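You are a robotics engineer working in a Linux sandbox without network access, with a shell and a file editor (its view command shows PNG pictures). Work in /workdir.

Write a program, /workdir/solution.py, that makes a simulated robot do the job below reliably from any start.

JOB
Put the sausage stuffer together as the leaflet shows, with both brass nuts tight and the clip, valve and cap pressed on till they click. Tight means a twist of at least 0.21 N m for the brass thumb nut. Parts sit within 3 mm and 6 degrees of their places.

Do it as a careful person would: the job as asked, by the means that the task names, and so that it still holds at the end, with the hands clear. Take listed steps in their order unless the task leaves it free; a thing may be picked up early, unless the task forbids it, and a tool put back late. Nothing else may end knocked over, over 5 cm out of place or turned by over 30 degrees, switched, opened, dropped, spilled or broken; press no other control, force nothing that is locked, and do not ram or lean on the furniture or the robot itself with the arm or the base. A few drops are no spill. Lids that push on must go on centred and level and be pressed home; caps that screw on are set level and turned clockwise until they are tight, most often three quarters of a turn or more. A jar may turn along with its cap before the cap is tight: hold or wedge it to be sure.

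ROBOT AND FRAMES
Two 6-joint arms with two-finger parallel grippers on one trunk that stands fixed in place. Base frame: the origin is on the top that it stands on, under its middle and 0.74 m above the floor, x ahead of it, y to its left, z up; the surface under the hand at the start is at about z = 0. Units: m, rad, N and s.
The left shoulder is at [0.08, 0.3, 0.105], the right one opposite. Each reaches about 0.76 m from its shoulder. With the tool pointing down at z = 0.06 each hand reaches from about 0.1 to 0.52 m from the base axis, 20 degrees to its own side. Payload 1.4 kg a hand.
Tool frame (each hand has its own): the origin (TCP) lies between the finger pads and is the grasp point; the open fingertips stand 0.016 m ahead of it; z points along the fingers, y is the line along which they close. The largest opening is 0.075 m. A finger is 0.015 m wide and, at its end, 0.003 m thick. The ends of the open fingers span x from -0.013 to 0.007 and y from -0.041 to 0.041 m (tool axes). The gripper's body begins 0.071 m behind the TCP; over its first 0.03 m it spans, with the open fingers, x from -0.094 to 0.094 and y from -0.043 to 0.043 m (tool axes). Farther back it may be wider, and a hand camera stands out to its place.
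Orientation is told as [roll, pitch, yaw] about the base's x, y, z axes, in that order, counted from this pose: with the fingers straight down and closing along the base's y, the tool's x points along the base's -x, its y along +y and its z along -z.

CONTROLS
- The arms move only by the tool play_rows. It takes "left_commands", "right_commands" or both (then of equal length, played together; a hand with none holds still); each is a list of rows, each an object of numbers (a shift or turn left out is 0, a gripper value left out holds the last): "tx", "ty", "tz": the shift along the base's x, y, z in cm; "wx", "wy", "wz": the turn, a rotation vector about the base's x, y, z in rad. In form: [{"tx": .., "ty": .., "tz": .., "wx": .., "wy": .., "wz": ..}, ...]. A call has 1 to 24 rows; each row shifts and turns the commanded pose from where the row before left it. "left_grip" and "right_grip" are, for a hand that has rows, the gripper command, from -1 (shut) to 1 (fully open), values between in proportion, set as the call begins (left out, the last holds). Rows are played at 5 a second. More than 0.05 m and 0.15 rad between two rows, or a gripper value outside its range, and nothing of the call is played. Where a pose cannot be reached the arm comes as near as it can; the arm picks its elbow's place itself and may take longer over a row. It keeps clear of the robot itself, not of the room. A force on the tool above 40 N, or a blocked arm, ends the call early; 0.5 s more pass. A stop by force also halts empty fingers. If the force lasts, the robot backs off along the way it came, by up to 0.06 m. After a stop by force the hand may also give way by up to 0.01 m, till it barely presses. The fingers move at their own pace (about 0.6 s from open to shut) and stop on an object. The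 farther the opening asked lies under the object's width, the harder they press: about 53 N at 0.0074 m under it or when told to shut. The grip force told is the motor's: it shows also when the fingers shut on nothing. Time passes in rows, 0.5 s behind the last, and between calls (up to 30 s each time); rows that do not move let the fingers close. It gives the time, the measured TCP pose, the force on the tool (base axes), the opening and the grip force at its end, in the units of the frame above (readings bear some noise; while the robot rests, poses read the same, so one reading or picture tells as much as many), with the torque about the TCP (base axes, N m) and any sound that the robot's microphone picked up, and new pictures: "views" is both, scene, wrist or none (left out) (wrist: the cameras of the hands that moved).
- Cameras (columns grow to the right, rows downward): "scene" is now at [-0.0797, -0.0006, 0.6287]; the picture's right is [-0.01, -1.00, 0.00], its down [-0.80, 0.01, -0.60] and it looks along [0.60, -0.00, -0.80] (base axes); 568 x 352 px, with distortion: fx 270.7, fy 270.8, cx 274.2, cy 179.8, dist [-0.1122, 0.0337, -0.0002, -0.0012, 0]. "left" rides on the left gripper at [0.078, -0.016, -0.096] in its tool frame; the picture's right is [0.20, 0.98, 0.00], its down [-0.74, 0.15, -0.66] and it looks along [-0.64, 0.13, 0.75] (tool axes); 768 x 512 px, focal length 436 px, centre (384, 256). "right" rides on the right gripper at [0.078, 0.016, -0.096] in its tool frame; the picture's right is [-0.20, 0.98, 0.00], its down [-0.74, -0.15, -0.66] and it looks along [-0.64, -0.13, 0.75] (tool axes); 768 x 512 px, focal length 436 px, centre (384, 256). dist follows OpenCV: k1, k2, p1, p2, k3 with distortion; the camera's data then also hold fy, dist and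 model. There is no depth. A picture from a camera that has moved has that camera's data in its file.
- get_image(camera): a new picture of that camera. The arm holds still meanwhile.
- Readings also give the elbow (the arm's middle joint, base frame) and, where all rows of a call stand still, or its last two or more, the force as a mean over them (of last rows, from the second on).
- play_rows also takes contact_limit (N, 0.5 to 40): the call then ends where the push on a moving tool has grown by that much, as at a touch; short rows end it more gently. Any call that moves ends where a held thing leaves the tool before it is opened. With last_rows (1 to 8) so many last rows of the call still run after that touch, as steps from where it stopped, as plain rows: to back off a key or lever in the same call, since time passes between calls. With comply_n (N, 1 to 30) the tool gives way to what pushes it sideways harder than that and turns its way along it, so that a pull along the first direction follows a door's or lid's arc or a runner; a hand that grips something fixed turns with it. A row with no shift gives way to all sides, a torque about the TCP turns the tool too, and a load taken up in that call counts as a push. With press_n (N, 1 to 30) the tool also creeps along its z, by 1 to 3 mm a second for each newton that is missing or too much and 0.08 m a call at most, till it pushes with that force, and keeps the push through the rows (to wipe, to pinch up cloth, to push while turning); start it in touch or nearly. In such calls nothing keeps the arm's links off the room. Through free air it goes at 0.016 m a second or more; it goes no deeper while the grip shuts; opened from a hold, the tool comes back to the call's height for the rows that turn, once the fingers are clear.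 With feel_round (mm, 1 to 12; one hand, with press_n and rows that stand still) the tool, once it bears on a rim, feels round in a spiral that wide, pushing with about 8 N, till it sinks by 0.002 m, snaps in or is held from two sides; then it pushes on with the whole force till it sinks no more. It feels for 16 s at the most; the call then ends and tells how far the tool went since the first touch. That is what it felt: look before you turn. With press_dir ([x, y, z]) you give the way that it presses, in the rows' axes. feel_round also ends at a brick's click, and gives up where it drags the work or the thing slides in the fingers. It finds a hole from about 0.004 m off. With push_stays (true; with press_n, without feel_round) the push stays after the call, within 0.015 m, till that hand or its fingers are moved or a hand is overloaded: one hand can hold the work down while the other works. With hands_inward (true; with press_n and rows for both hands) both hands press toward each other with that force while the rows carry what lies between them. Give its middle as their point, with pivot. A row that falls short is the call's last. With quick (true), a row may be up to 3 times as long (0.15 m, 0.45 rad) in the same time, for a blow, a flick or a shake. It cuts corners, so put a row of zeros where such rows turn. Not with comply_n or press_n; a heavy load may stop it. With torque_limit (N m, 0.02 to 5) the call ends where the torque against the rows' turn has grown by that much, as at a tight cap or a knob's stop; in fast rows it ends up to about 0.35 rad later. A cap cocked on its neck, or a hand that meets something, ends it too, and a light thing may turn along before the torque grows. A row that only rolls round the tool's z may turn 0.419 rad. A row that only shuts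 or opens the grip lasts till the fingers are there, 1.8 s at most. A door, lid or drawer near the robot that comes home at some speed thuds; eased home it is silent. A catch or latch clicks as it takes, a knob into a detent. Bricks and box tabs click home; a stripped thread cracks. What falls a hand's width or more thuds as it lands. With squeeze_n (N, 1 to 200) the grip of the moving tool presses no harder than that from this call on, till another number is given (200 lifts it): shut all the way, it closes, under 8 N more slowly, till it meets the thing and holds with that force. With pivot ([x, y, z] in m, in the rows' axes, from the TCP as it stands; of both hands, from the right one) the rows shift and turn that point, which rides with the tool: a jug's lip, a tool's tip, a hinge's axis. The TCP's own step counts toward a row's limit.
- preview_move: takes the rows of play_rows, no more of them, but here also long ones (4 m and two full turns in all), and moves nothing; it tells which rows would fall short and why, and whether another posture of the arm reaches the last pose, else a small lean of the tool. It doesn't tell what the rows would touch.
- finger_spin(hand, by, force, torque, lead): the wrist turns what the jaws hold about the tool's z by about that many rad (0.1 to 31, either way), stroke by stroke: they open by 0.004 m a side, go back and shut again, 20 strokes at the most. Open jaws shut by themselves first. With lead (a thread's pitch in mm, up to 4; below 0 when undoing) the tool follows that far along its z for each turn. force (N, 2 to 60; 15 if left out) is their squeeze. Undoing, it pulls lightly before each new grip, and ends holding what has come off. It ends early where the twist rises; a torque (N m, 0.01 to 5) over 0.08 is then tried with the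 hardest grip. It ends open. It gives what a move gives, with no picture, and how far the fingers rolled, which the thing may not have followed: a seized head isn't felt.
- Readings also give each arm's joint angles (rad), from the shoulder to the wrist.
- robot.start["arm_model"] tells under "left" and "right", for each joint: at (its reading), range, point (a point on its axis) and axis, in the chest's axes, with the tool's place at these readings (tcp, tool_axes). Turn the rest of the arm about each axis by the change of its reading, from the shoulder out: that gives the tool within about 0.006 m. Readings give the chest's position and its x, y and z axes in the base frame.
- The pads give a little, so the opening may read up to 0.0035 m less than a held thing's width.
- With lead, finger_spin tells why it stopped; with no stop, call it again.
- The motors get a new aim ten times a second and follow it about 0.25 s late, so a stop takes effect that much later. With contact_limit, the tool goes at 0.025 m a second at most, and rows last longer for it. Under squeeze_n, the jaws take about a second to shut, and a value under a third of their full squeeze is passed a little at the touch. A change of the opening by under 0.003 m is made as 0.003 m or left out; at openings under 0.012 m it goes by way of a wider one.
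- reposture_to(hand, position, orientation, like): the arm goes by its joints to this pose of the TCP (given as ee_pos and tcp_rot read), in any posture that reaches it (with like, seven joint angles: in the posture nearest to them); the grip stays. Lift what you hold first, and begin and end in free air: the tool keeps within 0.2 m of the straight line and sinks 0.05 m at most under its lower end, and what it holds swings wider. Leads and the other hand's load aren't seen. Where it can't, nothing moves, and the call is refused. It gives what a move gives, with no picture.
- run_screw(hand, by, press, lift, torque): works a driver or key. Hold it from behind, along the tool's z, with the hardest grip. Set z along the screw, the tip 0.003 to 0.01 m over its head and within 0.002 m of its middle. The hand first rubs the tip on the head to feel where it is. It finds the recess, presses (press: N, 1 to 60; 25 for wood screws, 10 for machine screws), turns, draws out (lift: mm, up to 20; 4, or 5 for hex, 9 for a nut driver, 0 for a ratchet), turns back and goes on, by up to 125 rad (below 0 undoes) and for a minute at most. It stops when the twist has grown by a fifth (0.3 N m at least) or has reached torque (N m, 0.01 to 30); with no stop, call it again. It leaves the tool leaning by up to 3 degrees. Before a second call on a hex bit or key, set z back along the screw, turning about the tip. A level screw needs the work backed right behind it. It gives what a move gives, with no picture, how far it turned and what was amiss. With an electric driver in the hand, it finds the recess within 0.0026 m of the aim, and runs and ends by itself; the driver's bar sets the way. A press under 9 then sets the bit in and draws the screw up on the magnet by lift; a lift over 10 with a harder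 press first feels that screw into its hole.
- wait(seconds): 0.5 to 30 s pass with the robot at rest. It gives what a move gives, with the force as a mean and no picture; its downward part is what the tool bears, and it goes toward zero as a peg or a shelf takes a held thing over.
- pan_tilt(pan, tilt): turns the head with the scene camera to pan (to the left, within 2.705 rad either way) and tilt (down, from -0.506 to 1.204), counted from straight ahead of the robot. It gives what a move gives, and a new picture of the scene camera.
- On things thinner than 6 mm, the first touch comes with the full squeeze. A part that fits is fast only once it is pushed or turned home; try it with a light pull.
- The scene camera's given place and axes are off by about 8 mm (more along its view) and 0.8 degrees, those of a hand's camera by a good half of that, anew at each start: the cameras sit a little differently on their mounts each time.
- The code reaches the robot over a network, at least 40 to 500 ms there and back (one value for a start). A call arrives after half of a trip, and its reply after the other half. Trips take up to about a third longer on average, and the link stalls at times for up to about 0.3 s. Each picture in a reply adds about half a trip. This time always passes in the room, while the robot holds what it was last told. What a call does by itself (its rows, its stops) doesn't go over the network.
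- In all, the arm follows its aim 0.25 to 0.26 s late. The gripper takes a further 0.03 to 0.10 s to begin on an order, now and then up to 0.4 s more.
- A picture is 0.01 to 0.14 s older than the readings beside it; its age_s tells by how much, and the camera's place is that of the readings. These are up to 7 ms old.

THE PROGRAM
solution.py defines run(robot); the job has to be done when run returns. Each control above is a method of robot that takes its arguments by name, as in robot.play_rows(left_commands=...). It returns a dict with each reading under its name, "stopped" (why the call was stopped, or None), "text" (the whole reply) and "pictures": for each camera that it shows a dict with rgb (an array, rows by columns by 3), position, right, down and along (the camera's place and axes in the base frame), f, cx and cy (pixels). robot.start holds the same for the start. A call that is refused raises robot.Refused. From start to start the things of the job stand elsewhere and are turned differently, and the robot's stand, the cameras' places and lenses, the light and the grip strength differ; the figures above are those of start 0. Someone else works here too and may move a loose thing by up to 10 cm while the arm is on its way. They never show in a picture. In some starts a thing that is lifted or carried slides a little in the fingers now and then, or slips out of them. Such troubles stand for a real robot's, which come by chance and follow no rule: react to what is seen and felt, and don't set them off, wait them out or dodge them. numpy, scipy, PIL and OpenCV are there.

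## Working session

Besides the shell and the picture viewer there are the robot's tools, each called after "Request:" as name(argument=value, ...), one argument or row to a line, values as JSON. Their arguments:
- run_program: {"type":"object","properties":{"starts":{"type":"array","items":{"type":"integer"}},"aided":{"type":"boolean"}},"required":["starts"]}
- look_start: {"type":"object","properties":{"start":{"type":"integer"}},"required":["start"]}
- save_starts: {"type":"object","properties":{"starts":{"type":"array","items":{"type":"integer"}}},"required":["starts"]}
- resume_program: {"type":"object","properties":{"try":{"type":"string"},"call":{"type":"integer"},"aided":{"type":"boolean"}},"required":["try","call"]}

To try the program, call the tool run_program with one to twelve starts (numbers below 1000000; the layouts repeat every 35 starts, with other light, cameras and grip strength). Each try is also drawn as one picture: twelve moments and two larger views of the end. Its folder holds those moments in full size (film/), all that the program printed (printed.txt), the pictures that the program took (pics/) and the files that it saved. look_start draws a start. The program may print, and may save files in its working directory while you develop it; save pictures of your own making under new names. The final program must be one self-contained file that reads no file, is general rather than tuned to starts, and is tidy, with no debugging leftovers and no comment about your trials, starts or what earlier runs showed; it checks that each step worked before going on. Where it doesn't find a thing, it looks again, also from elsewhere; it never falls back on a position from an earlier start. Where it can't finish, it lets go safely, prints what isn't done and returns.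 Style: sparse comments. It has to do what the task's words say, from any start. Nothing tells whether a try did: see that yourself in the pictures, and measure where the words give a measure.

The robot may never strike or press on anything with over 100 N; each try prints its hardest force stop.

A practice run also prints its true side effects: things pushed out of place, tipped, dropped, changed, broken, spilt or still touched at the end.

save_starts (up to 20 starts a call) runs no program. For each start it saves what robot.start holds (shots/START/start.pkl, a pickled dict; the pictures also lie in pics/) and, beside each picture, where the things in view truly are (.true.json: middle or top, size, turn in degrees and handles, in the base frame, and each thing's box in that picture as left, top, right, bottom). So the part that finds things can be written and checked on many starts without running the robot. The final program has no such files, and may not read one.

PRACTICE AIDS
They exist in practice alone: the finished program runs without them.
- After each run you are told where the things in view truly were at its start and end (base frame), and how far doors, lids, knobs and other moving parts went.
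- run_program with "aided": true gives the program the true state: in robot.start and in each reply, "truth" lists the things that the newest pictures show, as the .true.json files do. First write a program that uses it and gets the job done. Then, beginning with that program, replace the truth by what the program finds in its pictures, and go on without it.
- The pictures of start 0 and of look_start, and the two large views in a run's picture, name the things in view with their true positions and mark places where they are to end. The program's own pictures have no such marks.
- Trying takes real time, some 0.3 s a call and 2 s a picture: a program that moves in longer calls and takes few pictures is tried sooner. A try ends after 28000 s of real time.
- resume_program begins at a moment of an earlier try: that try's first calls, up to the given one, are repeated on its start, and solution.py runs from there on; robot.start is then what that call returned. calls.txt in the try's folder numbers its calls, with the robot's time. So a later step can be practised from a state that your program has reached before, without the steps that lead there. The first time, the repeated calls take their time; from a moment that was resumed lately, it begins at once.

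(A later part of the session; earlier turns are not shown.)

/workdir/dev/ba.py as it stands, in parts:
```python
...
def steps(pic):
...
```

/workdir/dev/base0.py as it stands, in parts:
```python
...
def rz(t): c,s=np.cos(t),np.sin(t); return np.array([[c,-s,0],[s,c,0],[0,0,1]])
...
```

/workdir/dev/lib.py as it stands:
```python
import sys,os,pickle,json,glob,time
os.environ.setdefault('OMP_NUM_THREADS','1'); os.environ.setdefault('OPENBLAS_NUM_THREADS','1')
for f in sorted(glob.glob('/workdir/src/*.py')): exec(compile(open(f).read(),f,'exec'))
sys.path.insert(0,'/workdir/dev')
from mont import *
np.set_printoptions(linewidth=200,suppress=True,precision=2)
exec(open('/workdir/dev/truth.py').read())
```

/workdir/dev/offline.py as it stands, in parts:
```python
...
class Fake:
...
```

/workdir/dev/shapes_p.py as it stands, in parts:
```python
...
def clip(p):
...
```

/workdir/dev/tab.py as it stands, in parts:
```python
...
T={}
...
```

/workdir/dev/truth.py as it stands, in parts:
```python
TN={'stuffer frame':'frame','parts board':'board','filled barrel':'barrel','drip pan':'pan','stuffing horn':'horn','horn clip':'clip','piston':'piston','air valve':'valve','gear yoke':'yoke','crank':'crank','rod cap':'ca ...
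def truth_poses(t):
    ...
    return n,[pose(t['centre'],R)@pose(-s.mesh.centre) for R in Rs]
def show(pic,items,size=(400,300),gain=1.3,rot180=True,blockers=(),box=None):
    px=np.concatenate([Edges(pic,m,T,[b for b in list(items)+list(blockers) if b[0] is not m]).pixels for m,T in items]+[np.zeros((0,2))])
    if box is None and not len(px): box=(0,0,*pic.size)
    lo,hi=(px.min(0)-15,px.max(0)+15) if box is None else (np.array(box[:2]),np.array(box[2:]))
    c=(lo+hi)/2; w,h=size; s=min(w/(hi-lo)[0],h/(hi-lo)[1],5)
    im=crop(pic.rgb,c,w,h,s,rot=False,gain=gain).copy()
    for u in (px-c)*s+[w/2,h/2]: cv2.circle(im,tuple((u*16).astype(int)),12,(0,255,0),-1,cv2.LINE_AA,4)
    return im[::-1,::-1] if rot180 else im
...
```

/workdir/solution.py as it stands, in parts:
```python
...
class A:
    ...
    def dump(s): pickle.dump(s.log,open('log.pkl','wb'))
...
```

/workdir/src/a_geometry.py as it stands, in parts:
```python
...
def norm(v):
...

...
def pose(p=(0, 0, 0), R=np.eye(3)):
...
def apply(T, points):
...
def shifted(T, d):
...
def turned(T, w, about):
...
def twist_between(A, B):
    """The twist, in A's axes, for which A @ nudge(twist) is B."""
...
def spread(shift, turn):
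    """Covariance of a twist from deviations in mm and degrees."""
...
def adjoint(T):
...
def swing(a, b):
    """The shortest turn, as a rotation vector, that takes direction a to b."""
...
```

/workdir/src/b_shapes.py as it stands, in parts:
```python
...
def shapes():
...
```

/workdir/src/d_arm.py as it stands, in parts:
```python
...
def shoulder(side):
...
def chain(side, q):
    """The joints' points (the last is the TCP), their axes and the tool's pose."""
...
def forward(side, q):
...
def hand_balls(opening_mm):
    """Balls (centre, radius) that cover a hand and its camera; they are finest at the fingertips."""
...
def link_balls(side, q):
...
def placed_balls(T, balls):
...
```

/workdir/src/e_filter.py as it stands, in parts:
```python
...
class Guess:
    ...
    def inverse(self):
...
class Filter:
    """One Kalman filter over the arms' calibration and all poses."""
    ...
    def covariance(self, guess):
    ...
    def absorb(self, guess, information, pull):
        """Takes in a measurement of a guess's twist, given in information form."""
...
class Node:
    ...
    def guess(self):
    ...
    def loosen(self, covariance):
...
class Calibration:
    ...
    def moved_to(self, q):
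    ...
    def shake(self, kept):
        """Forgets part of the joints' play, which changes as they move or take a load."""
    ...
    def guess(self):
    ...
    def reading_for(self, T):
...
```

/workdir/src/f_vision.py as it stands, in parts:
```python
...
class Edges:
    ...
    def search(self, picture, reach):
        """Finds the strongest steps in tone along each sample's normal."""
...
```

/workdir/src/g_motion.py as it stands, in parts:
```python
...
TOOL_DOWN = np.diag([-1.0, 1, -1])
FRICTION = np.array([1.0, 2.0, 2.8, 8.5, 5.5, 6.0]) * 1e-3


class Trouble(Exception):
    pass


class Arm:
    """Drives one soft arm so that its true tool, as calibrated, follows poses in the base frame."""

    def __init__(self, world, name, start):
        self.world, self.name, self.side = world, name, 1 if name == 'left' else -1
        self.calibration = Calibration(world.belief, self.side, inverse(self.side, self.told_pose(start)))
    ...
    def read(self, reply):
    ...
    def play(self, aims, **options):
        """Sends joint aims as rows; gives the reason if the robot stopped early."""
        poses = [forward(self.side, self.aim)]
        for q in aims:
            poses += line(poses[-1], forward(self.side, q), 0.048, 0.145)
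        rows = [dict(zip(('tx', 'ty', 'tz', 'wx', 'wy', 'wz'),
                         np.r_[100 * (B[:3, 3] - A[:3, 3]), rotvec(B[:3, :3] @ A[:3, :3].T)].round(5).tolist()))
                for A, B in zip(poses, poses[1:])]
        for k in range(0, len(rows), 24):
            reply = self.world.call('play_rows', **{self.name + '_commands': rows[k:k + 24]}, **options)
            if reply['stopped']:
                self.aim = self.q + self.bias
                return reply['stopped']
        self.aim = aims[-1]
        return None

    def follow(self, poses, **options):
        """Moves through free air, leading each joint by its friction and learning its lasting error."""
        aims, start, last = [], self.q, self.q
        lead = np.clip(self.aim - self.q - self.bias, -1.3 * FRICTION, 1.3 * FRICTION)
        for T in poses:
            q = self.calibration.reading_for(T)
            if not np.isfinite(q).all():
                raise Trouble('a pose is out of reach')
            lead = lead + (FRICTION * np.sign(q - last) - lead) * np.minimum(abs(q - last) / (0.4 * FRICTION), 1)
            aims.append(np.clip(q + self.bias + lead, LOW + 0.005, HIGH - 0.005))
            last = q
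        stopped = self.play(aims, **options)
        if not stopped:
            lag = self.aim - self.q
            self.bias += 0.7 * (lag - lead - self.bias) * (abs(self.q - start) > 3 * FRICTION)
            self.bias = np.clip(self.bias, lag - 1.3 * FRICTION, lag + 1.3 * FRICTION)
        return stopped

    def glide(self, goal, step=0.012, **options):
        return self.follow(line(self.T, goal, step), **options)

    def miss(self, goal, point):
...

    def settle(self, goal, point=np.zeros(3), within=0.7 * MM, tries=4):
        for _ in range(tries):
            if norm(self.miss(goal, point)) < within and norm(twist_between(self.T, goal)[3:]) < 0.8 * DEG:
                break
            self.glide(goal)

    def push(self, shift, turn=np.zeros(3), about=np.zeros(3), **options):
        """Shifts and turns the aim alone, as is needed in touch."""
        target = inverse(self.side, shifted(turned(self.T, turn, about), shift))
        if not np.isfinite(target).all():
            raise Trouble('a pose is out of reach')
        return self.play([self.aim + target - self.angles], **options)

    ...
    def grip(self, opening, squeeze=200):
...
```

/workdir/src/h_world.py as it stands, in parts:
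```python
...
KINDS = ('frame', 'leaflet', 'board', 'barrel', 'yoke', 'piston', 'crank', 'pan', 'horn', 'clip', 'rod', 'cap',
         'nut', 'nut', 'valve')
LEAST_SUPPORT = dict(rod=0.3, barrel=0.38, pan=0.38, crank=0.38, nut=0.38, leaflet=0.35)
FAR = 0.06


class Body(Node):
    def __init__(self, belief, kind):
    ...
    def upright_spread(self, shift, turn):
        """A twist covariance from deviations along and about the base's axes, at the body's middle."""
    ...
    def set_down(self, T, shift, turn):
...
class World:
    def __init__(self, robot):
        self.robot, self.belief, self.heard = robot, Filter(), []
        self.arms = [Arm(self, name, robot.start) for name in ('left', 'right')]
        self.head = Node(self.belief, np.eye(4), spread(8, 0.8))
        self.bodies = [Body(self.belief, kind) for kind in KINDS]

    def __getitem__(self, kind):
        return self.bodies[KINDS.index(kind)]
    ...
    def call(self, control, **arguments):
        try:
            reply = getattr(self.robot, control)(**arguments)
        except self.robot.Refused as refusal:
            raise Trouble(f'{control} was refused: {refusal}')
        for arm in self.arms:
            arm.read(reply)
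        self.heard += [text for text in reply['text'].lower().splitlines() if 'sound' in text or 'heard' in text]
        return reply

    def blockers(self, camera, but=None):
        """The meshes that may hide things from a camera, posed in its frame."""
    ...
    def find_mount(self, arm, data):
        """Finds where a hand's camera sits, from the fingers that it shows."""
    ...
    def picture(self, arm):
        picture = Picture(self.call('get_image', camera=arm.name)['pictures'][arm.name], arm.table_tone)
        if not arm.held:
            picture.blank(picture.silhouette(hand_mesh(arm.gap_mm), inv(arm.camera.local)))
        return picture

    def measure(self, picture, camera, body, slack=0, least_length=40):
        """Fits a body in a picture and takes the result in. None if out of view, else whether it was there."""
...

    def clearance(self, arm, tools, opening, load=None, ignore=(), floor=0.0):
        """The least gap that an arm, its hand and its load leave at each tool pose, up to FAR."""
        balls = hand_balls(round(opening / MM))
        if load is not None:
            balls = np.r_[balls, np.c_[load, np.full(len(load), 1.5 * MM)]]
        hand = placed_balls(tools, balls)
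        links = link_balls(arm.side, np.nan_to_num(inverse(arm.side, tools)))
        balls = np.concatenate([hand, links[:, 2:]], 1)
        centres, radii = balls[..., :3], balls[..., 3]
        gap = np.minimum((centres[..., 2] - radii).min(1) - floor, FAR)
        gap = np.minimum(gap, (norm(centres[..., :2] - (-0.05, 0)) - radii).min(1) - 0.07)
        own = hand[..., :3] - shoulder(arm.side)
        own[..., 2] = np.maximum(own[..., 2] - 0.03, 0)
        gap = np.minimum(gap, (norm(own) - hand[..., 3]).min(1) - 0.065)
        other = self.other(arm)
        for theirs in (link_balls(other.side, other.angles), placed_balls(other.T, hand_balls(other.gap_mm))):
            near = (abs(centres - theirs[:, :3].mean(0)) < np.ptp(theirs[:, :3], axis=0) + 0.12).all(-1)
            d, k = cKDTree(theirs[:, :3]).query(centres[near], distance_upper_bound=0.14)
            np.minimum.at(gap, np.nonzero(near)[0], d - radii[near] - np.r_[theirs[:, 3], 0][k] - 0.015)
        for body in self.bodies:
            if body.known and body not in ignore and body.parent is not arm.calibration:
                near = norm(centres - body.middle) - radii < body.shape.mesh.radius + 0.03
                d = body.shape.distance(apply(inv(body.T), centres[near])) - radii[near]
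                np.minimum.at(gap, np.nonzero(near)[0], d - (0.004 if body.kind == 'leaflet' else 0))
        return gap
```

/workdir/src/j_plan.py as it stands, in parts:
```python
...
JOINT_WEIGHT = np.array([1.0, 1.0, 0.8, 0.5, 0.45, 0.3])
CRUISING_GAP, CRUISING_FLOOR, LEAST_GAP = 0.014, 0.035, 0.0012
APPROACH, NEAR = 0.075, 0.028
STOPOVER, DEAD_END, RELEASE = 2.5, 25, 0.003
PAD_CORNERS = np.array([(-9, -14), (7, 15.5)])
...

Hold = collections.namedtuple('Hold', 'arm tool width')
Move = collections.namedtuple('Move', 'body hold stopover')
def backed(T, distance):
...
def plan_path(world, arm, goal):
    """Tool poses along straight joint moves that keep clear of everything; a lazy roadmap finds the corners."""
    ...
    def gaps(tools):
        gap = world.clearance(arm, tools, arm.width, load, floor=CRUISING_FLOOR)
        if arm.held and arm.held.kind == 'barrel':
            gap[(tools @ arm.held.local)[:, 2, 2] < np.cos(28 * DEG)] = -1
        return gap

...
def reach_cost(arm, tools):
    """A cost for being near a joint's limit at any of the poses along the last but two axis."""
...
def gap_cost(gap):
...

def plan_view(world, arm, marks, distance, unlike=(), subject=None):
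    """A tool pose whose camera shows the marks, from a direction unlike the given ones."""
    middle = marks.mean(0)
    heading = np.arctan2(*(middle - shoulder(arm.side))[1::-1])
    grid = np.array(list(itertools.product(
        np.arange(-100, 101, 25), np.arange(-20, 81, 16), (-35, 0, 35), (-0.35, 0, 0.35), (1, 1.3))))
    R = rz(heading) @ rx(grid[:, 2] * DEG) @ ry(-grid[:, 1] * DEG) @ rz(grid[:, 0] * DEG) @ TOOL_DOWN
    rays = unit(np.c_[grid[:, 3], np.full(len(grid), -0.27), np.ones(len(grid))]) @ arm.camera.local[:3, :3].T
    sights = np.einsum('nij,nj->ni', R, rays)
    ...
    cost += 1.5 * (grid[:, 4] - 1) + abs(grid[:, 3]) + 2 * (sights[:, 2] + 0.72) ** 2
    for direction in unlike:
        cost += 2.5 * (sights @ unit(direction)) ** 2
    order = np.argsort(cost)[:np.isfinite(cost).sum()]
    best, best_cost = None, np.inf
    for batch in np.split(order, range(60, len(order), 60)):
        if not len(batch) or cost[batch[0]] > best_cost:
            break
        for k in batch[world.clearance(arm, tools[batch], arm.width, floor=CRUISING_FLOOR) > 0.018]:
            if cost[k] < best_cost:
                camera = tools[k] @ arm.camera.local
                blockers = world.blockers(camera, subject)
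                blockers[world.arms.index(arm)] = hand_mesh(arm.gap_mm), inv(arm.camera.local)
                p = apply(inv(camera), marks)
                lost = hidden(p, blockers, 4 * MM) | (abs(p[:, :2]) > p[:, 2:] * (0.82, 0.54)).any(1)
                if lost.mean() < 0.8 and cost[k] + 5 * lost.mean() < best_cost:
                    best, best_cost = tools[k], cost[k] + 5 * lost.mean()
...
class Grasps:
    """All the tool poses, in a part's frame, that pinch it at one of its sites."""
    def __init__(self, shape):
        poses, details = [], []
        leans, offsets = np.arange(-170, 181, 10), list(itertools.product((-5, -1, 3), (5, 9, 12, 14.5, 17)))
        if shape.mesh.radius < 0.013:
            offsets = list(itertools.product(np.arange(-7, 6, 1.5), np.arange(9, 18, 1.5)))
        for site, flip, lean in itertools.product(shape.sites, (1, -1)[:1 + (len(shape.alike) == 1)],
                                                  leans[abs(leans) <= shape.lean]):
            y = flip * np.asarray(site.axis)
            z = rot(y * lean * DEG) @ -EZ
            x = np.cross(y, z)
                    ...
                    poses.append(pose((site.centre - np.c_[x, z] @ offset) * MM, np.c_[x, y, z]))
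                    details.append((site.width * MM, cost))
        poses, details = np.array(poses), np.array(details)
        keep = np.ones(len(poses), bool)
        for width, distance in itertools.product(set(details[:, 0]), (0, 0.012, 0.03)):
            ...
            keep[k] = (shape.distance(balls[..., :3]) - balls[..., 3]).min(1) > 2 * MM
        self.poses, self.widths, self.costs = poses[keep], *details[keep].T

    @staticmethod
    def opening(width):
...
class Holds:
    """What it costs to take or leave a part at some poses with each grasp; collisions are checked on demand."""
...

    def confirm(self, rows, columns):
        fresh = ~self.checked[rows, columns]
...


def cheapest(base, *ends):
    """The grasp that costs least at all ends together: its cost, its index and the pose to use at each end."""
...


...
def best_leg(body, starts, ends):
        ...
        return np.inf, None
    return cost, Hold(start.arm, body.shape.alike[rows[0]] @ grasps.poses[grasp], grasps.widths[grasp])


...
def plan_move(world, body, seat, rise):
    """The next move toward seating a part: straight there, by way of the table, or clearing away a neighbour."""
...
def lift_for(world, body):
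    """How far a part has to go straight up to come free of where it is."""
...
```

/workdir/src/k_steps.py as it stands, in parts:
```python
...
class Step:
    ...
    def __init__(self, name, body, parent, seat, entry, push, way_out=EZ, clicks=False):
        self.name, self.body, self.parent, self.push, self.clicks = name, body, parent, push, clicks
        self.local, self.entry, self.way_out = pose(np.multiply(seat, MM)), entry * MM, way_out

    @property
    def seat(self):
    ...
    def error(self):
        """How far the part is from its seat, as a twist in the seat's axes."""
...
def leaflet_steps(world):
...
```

View /tmp/m.png

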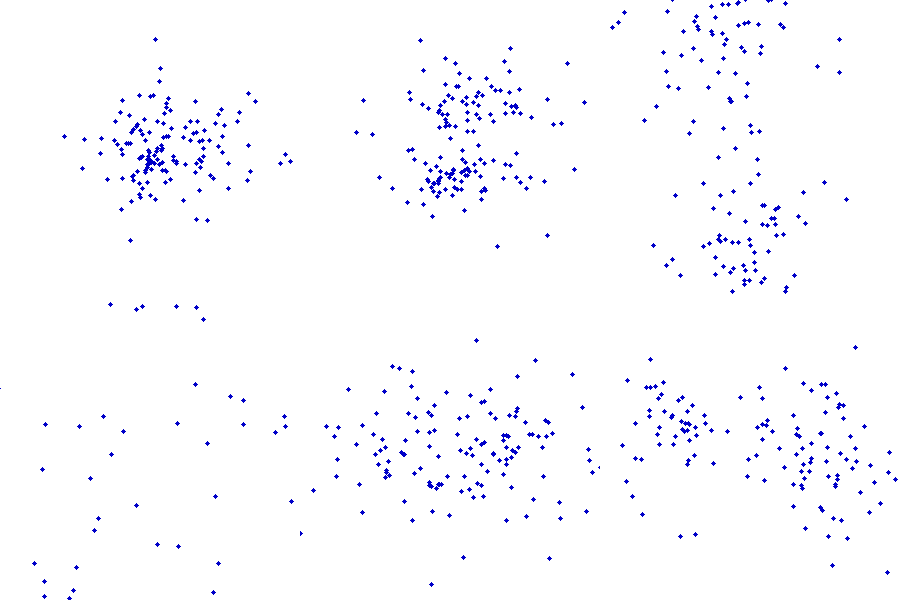

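```bash
cd /workdir; python3 - <<'E'
p='src/h_world.py'; s=open(p).read()
s=s.replace("""        self.bodies = [Body(self.belief, kind) for kind in KINDS]
""","""        self.bodies = [Body(self.belief, kind) for kind in KINDS]
        self.floor = SURVEY_FLOOR
""")
s=s.replace("FAR = 0.06\n","""FAR = 0.06
SURVEY_FLOOR, CRUISING_FLOOR = 0.19, 0.035
PARKED = np.array([-0.5, -0.35, 1.2, 1.2, 1.57, 0])
""")
a=s.index("    def clearance(")
s=s[:a]+'''    def clearance(self, arm, tools, opening, load=None, ignore=(), floor=0.0, others=None):
        """The least gap that an arm, its hand and its load leave at each tool pose, up to FAR."""
        balls = hand_balls(round(opening / MM))
        if load is not None:
            balls = np.r_[balls, np.c_[load, np.full(len(load), 1.5 * MM)]]
        hand = placed_balls(tools, balls)
        gap = np.minimum((hand[..., 2] - hand[..., 3]).min(1) - floor, FAR)
        own = hand[..., :3] - shoulder(arm.side)
        own[..., 2] = np.maximum(own[..., 2] - 0.02, 0)
        gap = np.minimum(gap, (norm(own) - hand[..., 3]).min(1) - 0.05)
        balls = np.concatenate([hand, link_balls(arm.side, np.nan_to_num(inverse(arm.side, tools)))[:, 2:]], 1)
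        centres, radii = balls[..., :3], balls[..., 3]
        gap = np.minimum(gap, (norm(centres[..., :2] - (-0.05, 0)) - radii).min(1) - 0.07)
        other = self.other(arm)
        others = np.array([other.T] if others is None else others)
        for theirs in (link_balls(other.side, inverse(other.side, others)),
                       placed_balls(others, hand_balls(other.gap_mm))):
            theirs = theirs.reshape(-1, 4)
            near = ((centres > theirs[:, :3].min(0) - 0.12) & (centres < theirs[:, :3].max(0) + 0.12)).all(-1)
            if near.any():
                d, k = cKDTree(theirs[:, :3]).query(centres[near], distance_upper_bound=0.14)
                np.minimum.at(gap, np.nonzero(near)[0], d - radii[near] - np.r_[theirs[:, 3], 0][k] - 0.015)
        for body in self.bodies:
            if body.known and body not in ignore and body.parent is not arm.calibration:
                near = norm(centres - body.middle) - radii < body.shape.mesh.radius + 0.03
                d = body.shape.distance(apply(inv(body.T), centres[near])) - radii[near]
                np.minimum.at(gap, np.nonzero(near)[0], d - (0.004 if body.kind == 'leaflet' else 0))
        return gap
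'''
s=s.replace("""        self.heard += [text for text in reply['text'].lower().splitlines() if 'sound' in text or 'heard' in text]
""","""        self.clicks += 'click' in reply['text'].lower()
""").replace("self.robot, self.belief, self.heard = robot, Filter(), []","self.robot, self.belief, self.clicks = robot, Filter(), 0")
open(p,'w').write(s)

p='src/j_plan.py'; s=open(p).read()
s=s.replace("CRUISING_GAP, CRUISING_FLOOR, LEAST_GAP = 0.014, 0.035, 0.0012","CRUISING_GAP, LEAST_GAP = 0.014, 0.0012")
s=s.replace("floor=CRUISING_FLOOR)\n        if arm.held","floor=world.floor)\n        if arm.held")
s=s.replace("def plan_view(world, arm, marks, distance, unlike=(), subject=None):","def plan_view(world, arm, marks, distance, unlike=(), subject=None, others=None):")
s=s.replace("arm.width, floor=CRUISING_FLOOR) > 0.018]","arm.width, floor=world.floor, others=others) > 0.018]")
s=s.replace("Hold = collections.namedtuple('Hold', 'arm tool width')","Hold = collections.namedtuple('Hold', 'arm tool site turn')")
s=s.replace("""        poses, details = [], []
""","""        poses, details, sites = [], [], []
""").replace("""                    details.append((site.width * MM, cost))
""","""                    details.append((site.width * MM, cost))
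                    sites.append(site)
""").replace("""        self.poses, self.widths, self.costs = poses[keep], *details[keep].T
""","""        self.poses, self.widths, self.costs = poses[keep], *details[keep].T
        self.sites = list(itertools.compress(sites, keep))
""")
s=s.replace("""    return cost, Hold(start.arm, body.shape.alike[rows[0]] @ grasps.poses[grasp], grasps.widths[grasp])""",
"""    turn = body.shape.alike[rows[0]]
    return cost, Hold(start.arm, turn @ grasps.poses[grasp], grasps.sites[grasp], turn)""")
a=s.index("    def confirm("); b=s.index("def cheapest(")
s=s[:a]+'''    def gaps(self, tools, width, opening):
        stations = [(backed(tools, d), opening) for d in (0, *self.backs)]
        stations += [(shifted(tools, t * self.rise), width) for t in (0.5, 1)]
        gap, parked = np.full(len(tools), FAR), [forward(-self.arm.side, PARKED)]
        for poses, jaws in stations:
            left = gap > 0
            if left.any():
                gap[left] = np.minimum(gap[left], self.world.clearance(self.arm, poses[left], jaws, ignore=self.ignore,
                                                                       others=parked))
        return gap

    def confirm(self, rows, columns):
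        fresh = ~self.checked[rows, columns]
        for width in set(self.widths[columns[fresh]]):
            k = fresh & (self.widths[columns] == width)
            tools = self.parts[rows[k]] @ self.holds[columns[k]]
            if self.picking:
                cost = gap_cost(self.gaps(tools, width, Grasps.opening(width)))
                tight = cost > 1.5
                cost[tight] = np.minimum(cost[tight], 1.5 + gap_cost(self.gaps(tools[tight], width, width + NARROW)))
            else:
                cost = gap_cost(self.gaps(tools, width, width + RELEASE) + 0.7 * MM)
            self.cost[rows[k], columns[k]] += cost
        self.checked[rows, columns] = True


'''+s[b:]
s=s.replace("STOPOVER, DEAD_END, RELEASE = 2.5, 25, 0.003","NARROW, RELEASE = 0.007, 0.003\nSTOPOVER, DEAD_END = 2.5, 25")
open(p,'w').write(s)

p='src/g_motion.py'; s=open(p).read()
a=s.index("    def follow("); b=s.index("    def glide(")
s=s[:a]+'''    def follow(self, poses, **options):
        return self.steer([self.calibration.reading_for(T) for T in poses], **options)

    def steer(self, readings, **options):
        """Moves through free air, leading each joint by its friction and learning its lasting error."""
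        if not np.isfinite(readings).all():
            raise Trouble('a pose is out of reach')
        aims, start, last = [], self.q, self.q
        lead = np.clip(self.aim - self.q - self.bias, -STICTION, STICTION)
        for q in readings:
            lead = lead + (FRICTION * np.sign(q - last) - lead) * np.minimum(abs(q - last) / 0.0007, 1)
            aims.append(np.clip(q + self.bias + lead, LOW + 0.005, HIGH - 0.005))
            last = q
        stopped = self.play(aims, **options)
        if not stopped:
            lag = self.aim - self.q
            self.bias += TRUST * (lag - lead - self.bias) * (abs(self.q - start) > NOTICED)
            self.bias = np.clip(self.bias, lag - STICTION, lag + STICTION)
        return stopped

'''+s[b:]
s=s.replace("""FRICTION = np.array([1.0, 2.0, 2.8, 8.5, 5.5, 6.0]) * 1e-3
""","""# By how much each joint trails its aim while it slides and before it starts to, and the least move that shows it
FRICTION = np.array([1.0, 2.0, 2.8, 8.5, 5.5, 6.0]) * 1e-3
STICTION = np.array([1.5, 2.6, 3.6, 8.5, 5.5, 6.0]) * 1e-3
NOTICED = np.array([3, 6, 8, 1.5, 1.5, 1.5]) * 1e-3
TRUST = np.array([0.7, 0.7, 0.7, 1, 1, 1])
""")
a=s.index("    def settle("); b=s.index("    def push(")
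s=s[:a]+'''    def settle(self, goal, point=np.zeros(3), within=0.7 * MM, tries=4, **options):
        for _ in range(tries):
            if norm(self.miss(goal, point)) < within and norm(twist_between(self.T, goal)[3:]) < 0.8 * DEG:
                break
            if self.glide(goal, **options):
                break

    def trim(self, goal, point, free, within=0.25 * MM, tries=5):
        """Brings a point of the tool onto a line with the wrist alone, whose joints move in finer steps."""
        across = np.eye(3) - np.outer(free, free)
        for _ in range(tries):
            miss = across @ self.miss(goal, point)
            if not within < norm(miss) < 3 * MM:
                break
            points, axes, T = chain(self.side, self.angles)
            J = across @ np.cross(axes[3:], apply(T, point) - points[3:6]).T
            self.steer([self.q + np.r_[0, 0, 0, 0.8 * np.linalg.solve(J.T @ J + 0.002 * np.eye(3), J.T @ miss)]])

'''+s[b:]
s=s.replace("""            if reply['stopped']:
                self.aim = self.q + self.bias
""","""            if reply['stopped'] or 'press_n' in options:
                self.aim = self.q + self.bias
""")
open(p,'w').write(s)

p='src/k_steps.py'; s=open(p).read()
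s=s.replace("""        self.local, self.entry, self.way_out = pose(np.multiply(seat, MM)), entry * MM, way_out
""","""        self.local, self.entry, self.way_out = pose(np.multiply(seat, MM)), entry * MM, way_out
        self.nose = way_out * (body.shape.mesh.vertices @ way_out).min()
""")
open(p,'w').write(s)
E
cat > src/m_handle.py <<'E'


# ---------------------------------------------------------------- handling parts

def travel(world, arm, goal):
    stopped = arm.follow(plan_path(world, arm, goal))
    if stopped:
        raise Trouble(f'the {arm.name} arm was stopped on its way: {stopped}')


def park(world, arm):
    if norm(arm.angles - PARKED) > 0.2:
        travel(world, arm, forward(arm.side, PARKED))


def marks_of(body):
    points = body.shape.cloud
    return apply(body.T, points[np.linspace(0, len(points) - 1, 16).astype(int)])


def go_and_see(world, arm, marks, distance, **wishes):
    """Brings an arm's camera to where it shows the marks; False if there is no such place."""
    view = plan_view(world, arm, marks, distance, **wishes)
    if view is not None:
        travel(world, arm, view)
    return view is not None


def take_hold(world, body, hold):
    """Makes a part ride with the hand that has closed on it, lined up between the pads."""
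    arm, site = hold.arm, hold.site
    body.put(body.guess(), 0, arm.calibration)
    centre = apply(hold.turn, np.multiply(site.centre, MM))
    lever = adjoint(pose(centre, inv(body.local)[:3, :3]))
    body.loosen(lever @ spread((0.5, 2, 0.5), (3, 1.5, 3)) @ lever.T)
    across = body.local[1, :3]
    rows, misses, widths = [np.r_[across, np.cross(centre, across)]], [-apply(body.local, centre)[1]], [0.3 * MM]
    for direction, half in ((np.cross(site.axis, EZ), site.half_length), (EZ, site.half_height)):
        if half > 2 and body.kind != 'horn':
            direction = hold.turn[:3, :3] @ direction
            rows.append(np.r_[0, 0, 0, np.cross(direction, across)])
            misses.append(-direction @ across)
            widths.append(1.2 * DEG)
    rows = np.array(rows) / np.array(widths)[:, None]
    world.belief.absorb(arm.calibration.guess().inverse() @ body.guess(), rows.T @ rows,
                        rows.T @ np.divide(misses, widths))
    arm.held, arm.grasped, body.fitted = body, centre, False


def check_held(world, arm, shift=1.0, turn=2.5):
    """Looks at the part in a hand, allowing for it having slid between the pads."""
    body = arm.held
    lever = adjoint(pose(arm.grasped, inv(body.local)[:3, :3]))
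    body.loosen(lever @ spread((shift, 0.1, shift), (0.3, turn, 0.3)) @ lever.T)
    if body not in world.look(arm, body):
        raise Trouble(f'the {body.kind} does not show in the hand')


def pick(world, body, hold):
    arm, width, lift = hold.arm, hold.site.width * MM, lift_for(world, body)
    planned = body.T @ hold.tool
    park(world, world.other(arm))
    checker = Holds(world, arm, body, body.T[None], lift, True)
    wide, narrow = (checker.gaps(planned[None], width, jaws)[0] for jaws in (Grasps.opening(width), width + NARROW))
    opening = Grasps.opening(width) if wide > min(narrow - 0.5 * MM, 2.5 * MM) else width + NARROW
    travel(world, arm, backed(planned, APPROACH))
    arm.grip(opening)
    for distance in (NEAR, 0.012):
        body.loosen(body.upright_spread((0.7, 0.7, 0.1), (0.1, 0.1, 1)))
        if body not in world.look(arm, body):
            raise Missing(body)
        goal = body.T @ hold.tool
        note('pick', body.kind, twist_between(planned, goal))
        if (norm(goal[:3, 3] - planned[:3, 3]) > 8 * MM or checker.gaps(goal[None], width, opening)[0] < 0.3 * MM
                or reach_cost(arm, goal[None]) == np.inf):
            raise Trouble(f'the {body.kind} lies otherwise than planned for')
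        arm.settle(backed(goal, distance), within=1.2 * MM)
    arm.glide(goal, 0.004, contact_limit=12)
    arm.settle(goal, within=0.9 * MM, tries=2, contact_limit=12)
    note('at grasp', arm.miss(goal, np.zeros(3)) @ goal[:3, :3] / MM)
    if norm(arm.miss(goal, np.zeros(3))) > 3 * MM:
        raise Trouble(f'the fingers did not get round the {body.kind}')
    arm.grip(0)
    note('width', arm.width / MM, hold.site.width)
    if not -4.5 * MM < arm.width - width < 2.5 * MM:
        arm.grip(opening)
        raise Trouble(f'the fingers did not close on the {body.kind}')
    take_hold(world, body, hold)
    arm.calibration.shake(0.7)
    stopped = arm.glide(shifted(arm.T, lift), 0.006)
    if stopped:
        raise Trouble(f'the {body.kind} did not come up: {stopped}')
    check_held(world, arm, 0.5, 2)


def best_turn(world, arm, T, rise):
    """Of the turns that leave a held part alike, the one in which it is best put at T."""
    body = arm.held
    ends = Holds(world, arm, body, T @ body.shape.alike, rise, False, inv(body.local)[None], np.array([arm.width]))
    rows = cheapest(0, ends)[2]
    if rows is None:
        raise Trouble(f'the {body.kind} cannot be put there as it is held')
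    return body.shape.alike[rows[0]]


def let_go(world, arm, parent=None):
    """Opens a hand as far as there is room and draws it back."""
    body = arm.held
    body.put(body.guess(), body.upright_spread(0.6, 1.2), parent)
    arm.held = None
    way = np.array([backed(arm.T, d) for d in (0, 0.012, 0.04)])
    openings = np.minimum(arm.width + np.array([0.016, 0.011, 0.007, 0.0045]), FULL_OPENING)
    roomy = [jaws for jaws in openings if world.clearance(arm, way, jaws, ignore=(body,)).min() > 1.5 * MM]
    arm.grip(roomy[0] if roomy else openings[-1])
    arm.calibration.shake(0.7)
    arm.glide(way[1], 0.003)
    arm.glide(way[2], 0.008)


def put_down(world, arm, T):
    body = arm.held
    T = T @ best_turn(world, arm, T, 0.03 * EZ)
    travel(world, arm, shifted(T, 0.03 * EZ) @ inv(body.local))
    check_held(world, arm)
    arm.settle(shifted(T, 0.006 * EZ) @ inv(body.local), within=1.5 * MM)
    arm.glide(shifted(T, -0.001 * EZ) @ inv(body.local), 0.003, contact_limit=8)
    note('put down', (body.T - T)[:3, 3] / MM)
    let_go(world, arm)
    body.loosen(body.upright_spread((1.5, 1.5, 1), 3))
    rest_on_table(world, body)
    if body not in world.look(arm, body):
        raise Missing(body)


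def rest_on_table(world, body):
    """Takes in that a part lies on the table in the nearest of its resting poses."""
    up = body.T[2, :3]
    ways = [rest @ turn for rest in body.shape.rests for turn in body.shape.alike]
    rest = max(ways, key=lambda T: T[2, :3] @ up)
    if body.shape.round and abs(rest[2, 2]) < 0.9:
        rest = rest @ pose(R=rz(swing(up * (1, 1, 0), rest[2, :3])[2]))
    level = turned(body.T, swing(body.T[:3, :3] @ rest[2, :3], EZ), body.middle)
    level[2, 3] = rest[2, 3]
    world.belief.tie(body.guess(), level, body.upright_spread((300, 300, 0.3), (0.4, 0.4, 300)))


class Insertion:
    """Guides a held part onto its seat, watched by both hands' cameras."""

    def __init__(self, world, arm, step):
        self.world, self.arm, self.step, self.body = world, arm, step, step.body
        self.turn, self.watched = best_turn(world, arm, step.seat, step.rise), False

    def goal(self, height):
        return shifted(self.step.seat @ self.turn, height * self.step.out) @ inv(self.body.local)

    @property
    def nose(self):
        return apply(self.body.local @ inv(self.turn), self.step.nose)

    def look(self):
        for arm in (self.arm, self.world.other(self.arm))[:1 + self.watched]:
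            self.world.look(arm, self.body, self.step.parent)
        note('look', self.step.name, self.step.error())

    def hover(self):
        world, arm, step = self.world, self.arm, self.step
        travel(world, arm, self.goal(step.entry + 0.012))
        check_held(world, arm)
        mouth = apply(step.seat, step.nose) + step.entry * step.out
        marks = np.r_[marks_of(self.body)[::2], mouth + 0.012 * ALL_ROUND[::3, 0]]
        way = [arm.T, self.goal(0), backed(self.goal(0), 0.04)]
        self.watched = go_and_see(world, world.other(arm), marks, 0.17, unlike=[mouth - arm.camera.T[:3, 3]],
                                  subject=self.body, others=way)

    def enter(self):
        """Lines the part up and lowers it a little way in."""
        arm, step = self.arm, self.step
        depth = min(step.entry - 1.5 * MM, 4 * MM)
        for attempt in range(3):
            arm.settle(self.goal(step.entry + 0.007), self.nose, 1.5 * MM)
            self.look()
            arm.glide(self.goal(step.entry + 0.002), 0.003)
            arm.trim(self.goal(step.entry), self.nose, step.out)
            self.look()
            arm.trim(self.goal(step.entry), self.nose, step.out)
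            note('above', self.step.error())
            stopped = arm.glide(self.goal(step.entry - depth - 1.5 * MM), 0.002, contact_limit=7)
            note('probe', stopped, self.step.error(), (step.entry - step.height) / MM)
            if step.height < step.entry - 0.6 * depth:
                return
        arm.play([arm.aim] * 3, press_n=10, feel_round=3, press_dir=list(-step.out))
        note('felt', self.step.error())

    def press(self, force):
        self.arm.play([self.arm.aim] * 8, press_n=force, press_dir=list(-self.step.out))
        note('pressed', force, self.step.error(), self.world.clicks, self.arm.force)

    def run(self):
        arm, step = self.arm, self.step
        self.hover()
        self.enter()
        stopped = arm.glide(self.goal(0), 0.004, contact_limit=10)
        note('slid', stopped, self.step.error())
        self.look()
        self.press(step.push)
        self.look()
        let_go(self.world, arm, step.parent)
        self.look()
        self.body.fitted = True
E
cat > src/n_job.py <<'E'


# ---------------------------------------------------------------- the job

def survey(world):
    """Looks the table over with both hands' cameras, which also calibrates the arms."""
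    for arm in world.arms:
        world.find_mount(arm, world.robot.start['pictures'][arm.name])
    for arm in world.arms:
        park(world, arm)
    for arm in world.arms:
        seen = []
        for x, y in ((0.33, 0.05), (0.5, 0.1), (0.48, 0.33), (0.25, 0.33), (0.22, 0.08), (0.35, 0)):
            marks = (x, y * arm.side, 0) + 0.07 * ALL_ROUND[::3, 0]
            if go_and_see(world, arm, marks, 0.36, unlike=seen[-1:]):
                world.look(arm)
                discover(world, *world.latest)
                seen.append(marks[0] - arm.camera.T[:3, 3])
        park(world, arm)
    world.floor = CRUISING_FLOOR


def do_step(world, step):
    for _ in range(5):
        move = plan_move(world, step.body, step.seat, step.rise)
        if move is None:
            raise Trouble(f'there is no way to take the {step.name}')
        note('move', move.body.kind, move.hold.arm.name, move.stopover is not None)
        pick(world, move.body, move.hold)
        if move.stopover is None:
            Insertion(world, move.hold.arm, step).run()
            park(world, world.other(move.hold.arm))
            return
        put_down(world, move.hold.arm, move.stopover)


def run(robot):
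    world = World(robot)
    survey(world)
    for step in leaflet_steps(world):
        do_step(world, step)
E
python3 - <<'E'
p='/workdir/src/g_motion.py'; s=open(p).read()
s=s.replace("""class Trouble(Exception):
    pass
""","""class Trouble(Exception):
    pass


class Missing(Trouble):
    def __init__(self, body):
        super().__init__(f'the {body.kind} is not where it was')
        self.body = body
""")
open(p,'w').write(s)
E
ls runs/008_start27/pics | head -12; head -5 runs/008_start27/calls.txt; python3 -c "
import json;print(json.load(open('/workdir/shots/1/pics/000_scene.true.json'))['things'][:2])"
```

```text
000_left.json
000_left.png
000_right.json
000_right.png
000_scene.json
000_scene.png
003_left.json
003_left.png
003_right.json
003_right.png
005_left.json
005_left.png
1 2.3 s play_rows
2 4.8 s play_rows
3 6.6 s play_rows
4 8.8 s play_rows
5 11.1 s play_rows
[{'name': 'stuffer frame', 'centre': [0.414, 0.062, 0.086], 'size': [0.18, 0.21, 0.171], 'yaw': -85.0, 'tilt': 0, 'foot_top_z': [0.0, 0.171], 'box': [153, 77, 249, 187]}, {'name': 'drip pan', 'centre': [0.587, 0.326, 0.007], 'size': [0.072, 0.05, 0.014], 'yaw': 42.0, 'tilt': 0, 'foot_top_z': [0.0, 0.014], 'box': [97, 110, 119, 129]}]
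```

```bash
cd /workdir; cat > dev/hooks.py <<'E'


# ================================================================ dev hooks
import pickle, time, traceback, base64, zlib, io
np.set_printoptions(linewidth=220, suppress=True, precision=2)
DEV = dict(calls=0, log=[], out=None, time=0, world=None)


def note(*items):
    text = []
    for x in items:
        if isinstance(x, np.ndarray) and x.shape == (6,):
            x = '[%.1f %.1f %.1f | %.1f %.1f %.1f]' % (*x[:3] / MM, *x[3:] / DEG)
        elif isinstance(x, (float, np.floating)):
            x = '%.2f' % x
        text.append(str(x))
    if DEV['out']:
        DEV['out'].write('#%d %.0fs %s\n' % (DEV['calls'], DEV['time'], ' '.join(text)))
        DEV['out'].flush()


class Recorder:
    def __init__(self, robot):
        self.robot, self.start, self.Refused = robot, robot.start, robot.Refused
        self.keep('start', {}, robot.start)

    def keep(self, name, kw, reply):
        slim = dict(reply)
        slim['pictures'] = {k: {a: b for a, b in v.items() if a != 'rgb'} for k, v in reply.get('pictures', {}).items()}
        DEV['log'].append((DEV['calls'], name, kw, slim))
        DEV['time'], DEV['reply'] = reply.get('time_s', 0), reply

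    def __getattr__(self, name):
        def call(**kw):
            reply = getattr(self.robot, name)(**kw)
            DEV['calls'] += 1
            self.keep(name, kw, reply)
            odd = [t for t in reply['text'].splitlines() if not t.startswith(('left', 'right', 'time_s', 'chest', 'head'))]
            if odd and name != 'get_image':
                note('   reply:', ' / '.join(odd)[:300])
            return reply
        return call


class Keeper(pickle.Pickler):
    def persistent_id(self, obj):
        if isinstance(obj, Shape):
            return next(k for k, s in shapes().items() if s is obj)
        if isinstance(obj, (Recorder, Picture)):
            return 'robot' if isinstance(obj, Recorder) else 'none'
        if isinstance(obj, type) and obj.__name__ in globals() and globals()[obj.__name__] is obj:
            return 'class ' + obj.__name__


def checkpoint(world, name):
    f = io.BytesIO()
    Keeper(f, 2).dump(world) if False else None
    state = dict(P=world.belief.P, calls=DEV['calls'], floor=world.floor, head=world.head.local, arms=[], bodies=[])
    owners = [a.calibration for a in world.arms] + world.bodies
    for a in world.arms:
        state['arms'].append((a.calibration.values, a.calibration.q, a.calibration.slack, a.camera.local, a.aim, a.bias,
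                              a.table_tone, a.opening, world.bodies.index(a.held) if a.held else None,
                              getattr(a, 'grasped', None)))
    for b in world.bodies:
        state['bodies'].append((b.local, owners.index(b.parent) if b.parent else None, b.known, b.fitted))
    pickle.dump(state, open('state_%04d_%s.pkl' % (DEV['calls'], name.replace(' ', '_')), 'wb'))


def restore(world, state):
    owners = [a.calibration for a in world.arms] + world.bodies
    world.belief.P, world.floor, world.head.local, DEV['calls'] = state['P'], state['floor'], state['head'], state['calls']
    for a, s in zip(world.arms, state['arms']):
        (a.calibration.values, a.calibration.q, a.calibration.slack, a.camera.local, a.aim, a.bias, a.table_tone,
         a.opening, held, a.grasped) = s
        a.calibration.cached, a.q = None, a.calibration.q
        a.held = None if held is None else world.bodies[held]
    for b, (b.local, parent, b.known, b.fitted) in zip(world.bodies, state['bodies']):
        b.parent = None if parent is None else owners[parent]


_measure = World.measure


def _logged_measure(self, picture, camera, body, slack=0, least_length=40):
    global sight
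    keep, plain = [], sight
    sight = lambda *a: keep.append(plain(*a)) or keep[-1]
    before = body.T
    try:
        there = _measure(self, picture, camera, body, slack, least_length)
    finally:
        sight = plain
    s = keep[-1]
    if s is not None and s.length and there is not None and (least_length <= 40 or not there):
        note('      saw' if there else '      MISSED', body.kind, 'sup %.2f col %.2f len %d sur %.1f' % (
            s.support, s.colour, s.length, s.surprise), twist_between(before, body.T) if there else '')
    return there


World.measure = _logged_measure


def discover_by_truth(world, picture, camera):
    things = DEV['reply']['truth']
    for t in things['things'] if isinstance(things, dict) else things:
        if t['name'] not in TN:
            continue
        kind, poses = truth_poses(t)
        if any(b.known and b.kind == kind and (kind != 'nut' or norm(b.middle - t['centre']) < 0.02) for b in world.bodies):
            continue
        body = next((b for b in world.bodies if b.kind == kind and not b.known), None)
        if body is None:
            continue
        best = None
        for T in poses if len(poses) > 1 else []:
            body.set_down(T, (1.5, 1.5, 0.5), (0.5, 0.5, 12))
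            g = camera.guess().inverse() @ body.guess()
            s = sight(picture, body.shape, g.T, world.belief.covariance(g), world.blockers(camera.T, body))
            if s and s.support > 0.4 and (best is None or s.merit > best[0]):
                best = s.merit, T
        body.known = False
        if best or len(poses) == 1:
            body.set_down(best[1] if best else poses[0], (2, 2, 0.4), (0.4, 0.4, 10 if best else 2))
            world.measure(picture, camera, body)


_do_step, _run, _survey = do_step, run, survey


def do_step(world, step):
    if step.body.fitted:
        return
    checkpoint(world, step.name)
    if step.name == CONFIG.get('stop'):
        raise KeyboardInterrupt
    note('=====', step.name)
    _do_step(world, step)


def survey(world):
    DEV['world'] = world
    if CONFIG.get('state'):
        restore(world, pickle.loads(zlib.decompress(base64.b64decode(CONFIG['state']))))
    else:
        _survey(world)
        for b in world.bodies:
            note('found', b.kind, b.known, b.middle / MM)
    for step in leaflet_steps(world):
        if step.name in CONFIG.get('skip', ()):
            step.body.fitted = True


if CONFIG.get('truth'):
    discover = discover_by_truth


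def run(robot):
    DEV['out'] = open('log.txt', 'w')
    t0 = time.time()
    try:
        _run(Recorder(robot))
    except KeyboardInterrupt:
        pass
    except Exception:
        note(traceback.format_exc())
        print(traceback.format_exc()[-400:])
    print('calls', DEV['calls'], 'robot %.0fs real %.0fs cpu %.0fs' % (DEV['time'], time.time() - t0, time.process_time()))
    checkpoint(DEV['world'], 'end')
    pickle.dump(DEV['log'], open('log.pkl', 'wb'))
E
python3 - <<'E'
import re
s=open('/workdir/dev/hooks.py').read()
a=s.index('class Keeper'); b=s.index('def checkpoint')
s=s[:a]+s[b:]
s=s.replace("    f = io.BytesIO()\n    Keeper(f, 2).dump(world) if False else None\n","")
open('/workdir/dev/hooks.py','w').write(s)
E
cat > build.py <<'E'
#!/usr/bin/env python3
"""build.py final | build.py [truth=1] [stop=NAME] [skip=a,b] [state=FILE] [extra=FILE]"""
import sys,glob,re,base64,zlib
src=''.join(open(f).read() for f in sorted(glob.glob('/workdir/src/*.py')))
if sys.argv[1:]==['final']:
    src=re.sub(r'^ *note\(.*\)\n','',src,flags=re.M)
    assert 'note(' not in src
else:
    cfg=dict(a.split('=',1) for a in sys.argv[1:])
    if 'skip' in cfg: cfg['skip']=cfg['skip'].split(',')
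    if 'state' in cfg:
        f,=glob.glob(cfg['state']); print('resume at call',int(re.search(r'state_(\d+)',f).group(1)),f)
        cfg['state']=base64.b64encode(zlib.compress(open(f,'rb').read())).decode()
    t=open('/workdir/dev/truth.py').read(); t=t[:t.index('def show')]
    src+='\n\nCONFIG=%r\n'%cfg+t+open('/workdir/dev/hooks.py').read()
    if 'extra' in cfg: src+=open(cfg['extra']).read()
compile(src,'solution.py','exec'); open('/workdir/solution.py','w').write(src)
E
chmod +x build.py; echo "def note(*a): pass" >> dev/lib.py
cat > src/i_find.py <<'E'


def discover(world, picture, camera):
    pass
E
cat > /tmp/t1.py <<'E'
exec(open('/workdir/dev/offline.py').read())
w=World(Fake(11))
for arm in w.arms:
    a=arm.camera.local; w.find_mount(arm,w.robot.start['pictures'][arm.name]); print(twist_between(a,arm.camera.local)*1000)
def go(arm,T):
    t0=time.time(); P=plan_path(w,arm,T); arm.calibration.moved_to(inverse(arm.side,T)); arm.q=arm.calibration.q; print(len(P),T[:3,3],arm.q,arm.camera.T[:3,2],'%.1fs'%(time.time()-t0))
for arm in w.arms: go(arm,forward(arm.side,PARKED))
for arm in w.arms:
    seen=[]
    for x, y in ((0.33, 0.05), (0.5, 0.1), (0.48, 0.33), (0.25, 0.33), (0.22, 0.08), (0.35, 0)):
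        marks = (x, y * arm.side, 0) + 0.07 * ALL_ROUND[::3, 0]
        t0=time.time(); v=plan_view(w,arm,marks,.36,unlike=seen[-1:]); print('view %.1fs'%(time.time()-t0),end=' ')
        if v is None: print('none'); continue
        go(arm,v); seen.append(marks[0] - arm.camera.T[:3, 3])
    go(arm,forward(arm.side,PARKED))
E
python3 /tmp/t1.py
```

```text
[5.03 0.87 2.42 3.37 3.38 3.75]
[-5.29 -3.81  9.58 -1.    7.87  1.28]
16 [0.29 0.43 0.41] [-0.5  -0.35  1.2   1.2   1.57  0.  ] [0.79 0.58 0.19] 0.0s
16 [ 0.29 -0.43  0.41] [-0.5  -0.35  1.2   1.2   1.57  0.  ] [ 0.79 -0.58  0.2 ] 0.0s
view 0.0s 23 [0.28 0.07 0.25] [ 0.64 -0.44  1.95  0.86  1.49  1.66] [ 0.65  0.23 -0.73] 0.0s
view 0.0s 23 [0.43 0.32 0.27] [-0.09 -0.19  1.63  1.01  1.22 -1.7 ] [ 0.42 -0.84 -0.35] 0.1s
view 0.0s 19 [0.49 0.25 0.24] [0.03 0.28 1.12 1.26 1.62 1.4 ] [ 0.32  0.68 -0.66] 0.0s
view 0.0s 17 [0.28 0.31 0.25] [-0.33 -0.55  1.81  1.39  1.49  1.6 ] [ 0.02  0.62 -0.79] 0.0s
view 0.0s 22 [0.18 0.11 0.25] [ 0.73 -0.77  2.07  1.08  1.42  1.59] [ 0.68  0.09 -0.73] 0.0s
view 0.0s 22 [0.36 0.23 0.27] [ 0.12 -0.37  1.74  1.13  1.12 -1.84] [ 0.08 -0.94 -0.34] 0.0s
13 [0.29 0.43 0.41] [-0.5  -0.35  1.2   1.2   1.57  0.  ] [0.79 0.58 0.2 ] 0.0s
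view 0.0s 23 [ 0.27 -0.07  0.25] [ 0.65 -0.46  1.95  0.89  1.5   1.67] [ 0.66 -0.23 -0.72] 0.0s
view 0.0s 22 [ 0.43 -0.32  0.28] [-0.11 -0.18  1.59  1.04  1.21 -1.71] [ 0.41  0.84 -0.35] 0.0s
view 0.0s 19 [ 0.48 -0.25  0.25] [0.04 0.26 1.12 1.28 1.62 1.4 ] [ 0.32 -0.68 -0.66] 0.0s
view 0.0s 17 [ 0.27 -0.31  0.26] [-0.31 -0.55  1.79  1.43  1.5   1.61] [ 0.03 -0.62 -0.78] 0.0s
view 0.0s 24 [ 0.28 -0.13  0.25] [ 0.77 -0.39  1.77  1.27  1.49 -1.9 ] [-0.33  0.67 -0.67] 0.0s
view 0.0s 20 [0.29 0.05 0.25] [0.91 0.25 1.14 1.27 1.62 1.4 ] [ 0.73 -0.19 -0.66] 0.0s
29 [ 0.29 -0.43  0.41] [-0.5  -0.35  1.2   1.2   1.57  0.  ] [ 0.79 -0.58  0.2 ] 0.0s
```

```bash
cd /workdir; ./build.py truth=1 "stop=first nut"
```

```text
(no output)
```

Request:
run_program(
  starts=[11],
  aided=true,
)

```text
start 11: the program ran to its end; ended at 16 s after 4 calls; force stops 0; side effects: none; picture: runs/012_start11/film.png
truly, at the start (base frame, m): stuffer frame middle [0.386, 0.054, 0.086], turned -90.0 degrees; drip pan middle [0.154, 0.134, 0.007], turned -105.0 degrees; filled barrel middle [0.414, 0.252, 0.048], turned -111.0 degrees; stuffing horn middle [0.21, 0.221, 0.012], turned -76.0 degrees; piston middle [0.397, 0.451, 0.018], turned -147.0 degrees; gear yoke middle [0.21, -0.231, 0.023], turned -92.0 degrees; toothed rod middle [0.451, -0.09, 0.075], turned -94.0 degrees; crank middle [0.311, -0.121, 0.01], turned 92.0 degrees; horn clip middle [0.279, 0.392, 0.009], turned -28.0 degrees; air valve middle [0.291, -0.237, 0.007], turned -41.0 degrees; brass thumb nut middle [0.388, -0.392, 0.009], turned 90.0 degrees; brass thumb nut middle [0.553, -0.289, 0.009], turned 22.0 degrees; rod cap middle [0.235, -0.112, 0.011], turned 73.0 degrees; parts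 board middle [0.445, -0.195, 0.017], turned -94.0 degrees; drying arm middle [0.398, -0.497, 0.019], turned -90.0 degrees; drying arm middle [0.438, -0.497, 0.019], turned -90.0 degrees
truly, at the end (base frame, m): stuffer frame middle [0.386, 0.054, 0.086], turned -90.0 degrees; drip pan middle [0.154, 0.134, 0.007], turned -105.0 degrees; filled barrel middle [0.414, 0.252, 0.048], turned -111.0 degrees; stuffing horn middle [0.21, 0.221, 0.012], turned -76.0 degrees; piston middle [0.397, 0.451, 0.018], turned -147.0 degrees; gear yoke middle [0.21, -0.231, 0.023], turned -92.0 degrees; toothed rod middle [0.451, -0.09, 0.075], turned -94.0 degrees; crank middle [0.311, -0.121, 0.01], turned 92.0 degrees; horn clip middle [0.279, 0.392, 0.009], turned -28.0 degrees; air valve middle [0.291, -0.237, 0.007], turned -41.0 degrees; brass thumb nut middle [0.388, -0.392, 0.009], turned 90.0 degrees; brass thumb nut middle [0.553, -0.289, 0.009], turned 22.0 degrees; rod cap middle [0.235, -0.112, 0.011], turned 73.0 degrees; drying arm middle [0.278, -0.497, 0.019], turned -90.0 degrees; drying arm middle [0.318, -0.497, 0.019], turned -90.0 degrees; drying arm middle [0.358, -0.497, 0.019], turned -90.0 degrees
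^^^
  File "solution.py", line 1083, in call
    arm.read(reply)
    ~~~~~~~~^^^^^^^
  File "solution.py", line 939, in read
    q = inverse(self.side, self.told_pose(reply))
                           ~~~~~~~~~~~~~~^^^^^^^
  File "solution.py", line 935, in told_pose
    roll, pitch, yaw = reply[self.name + '_tcp_rot']
                       ~~~~~^^^^^^^^^^^^^^^^^^^^^^^^
KeyError: 'left_tcp_rot'

calls 4 robot 0s real 14s cpu 2s
```

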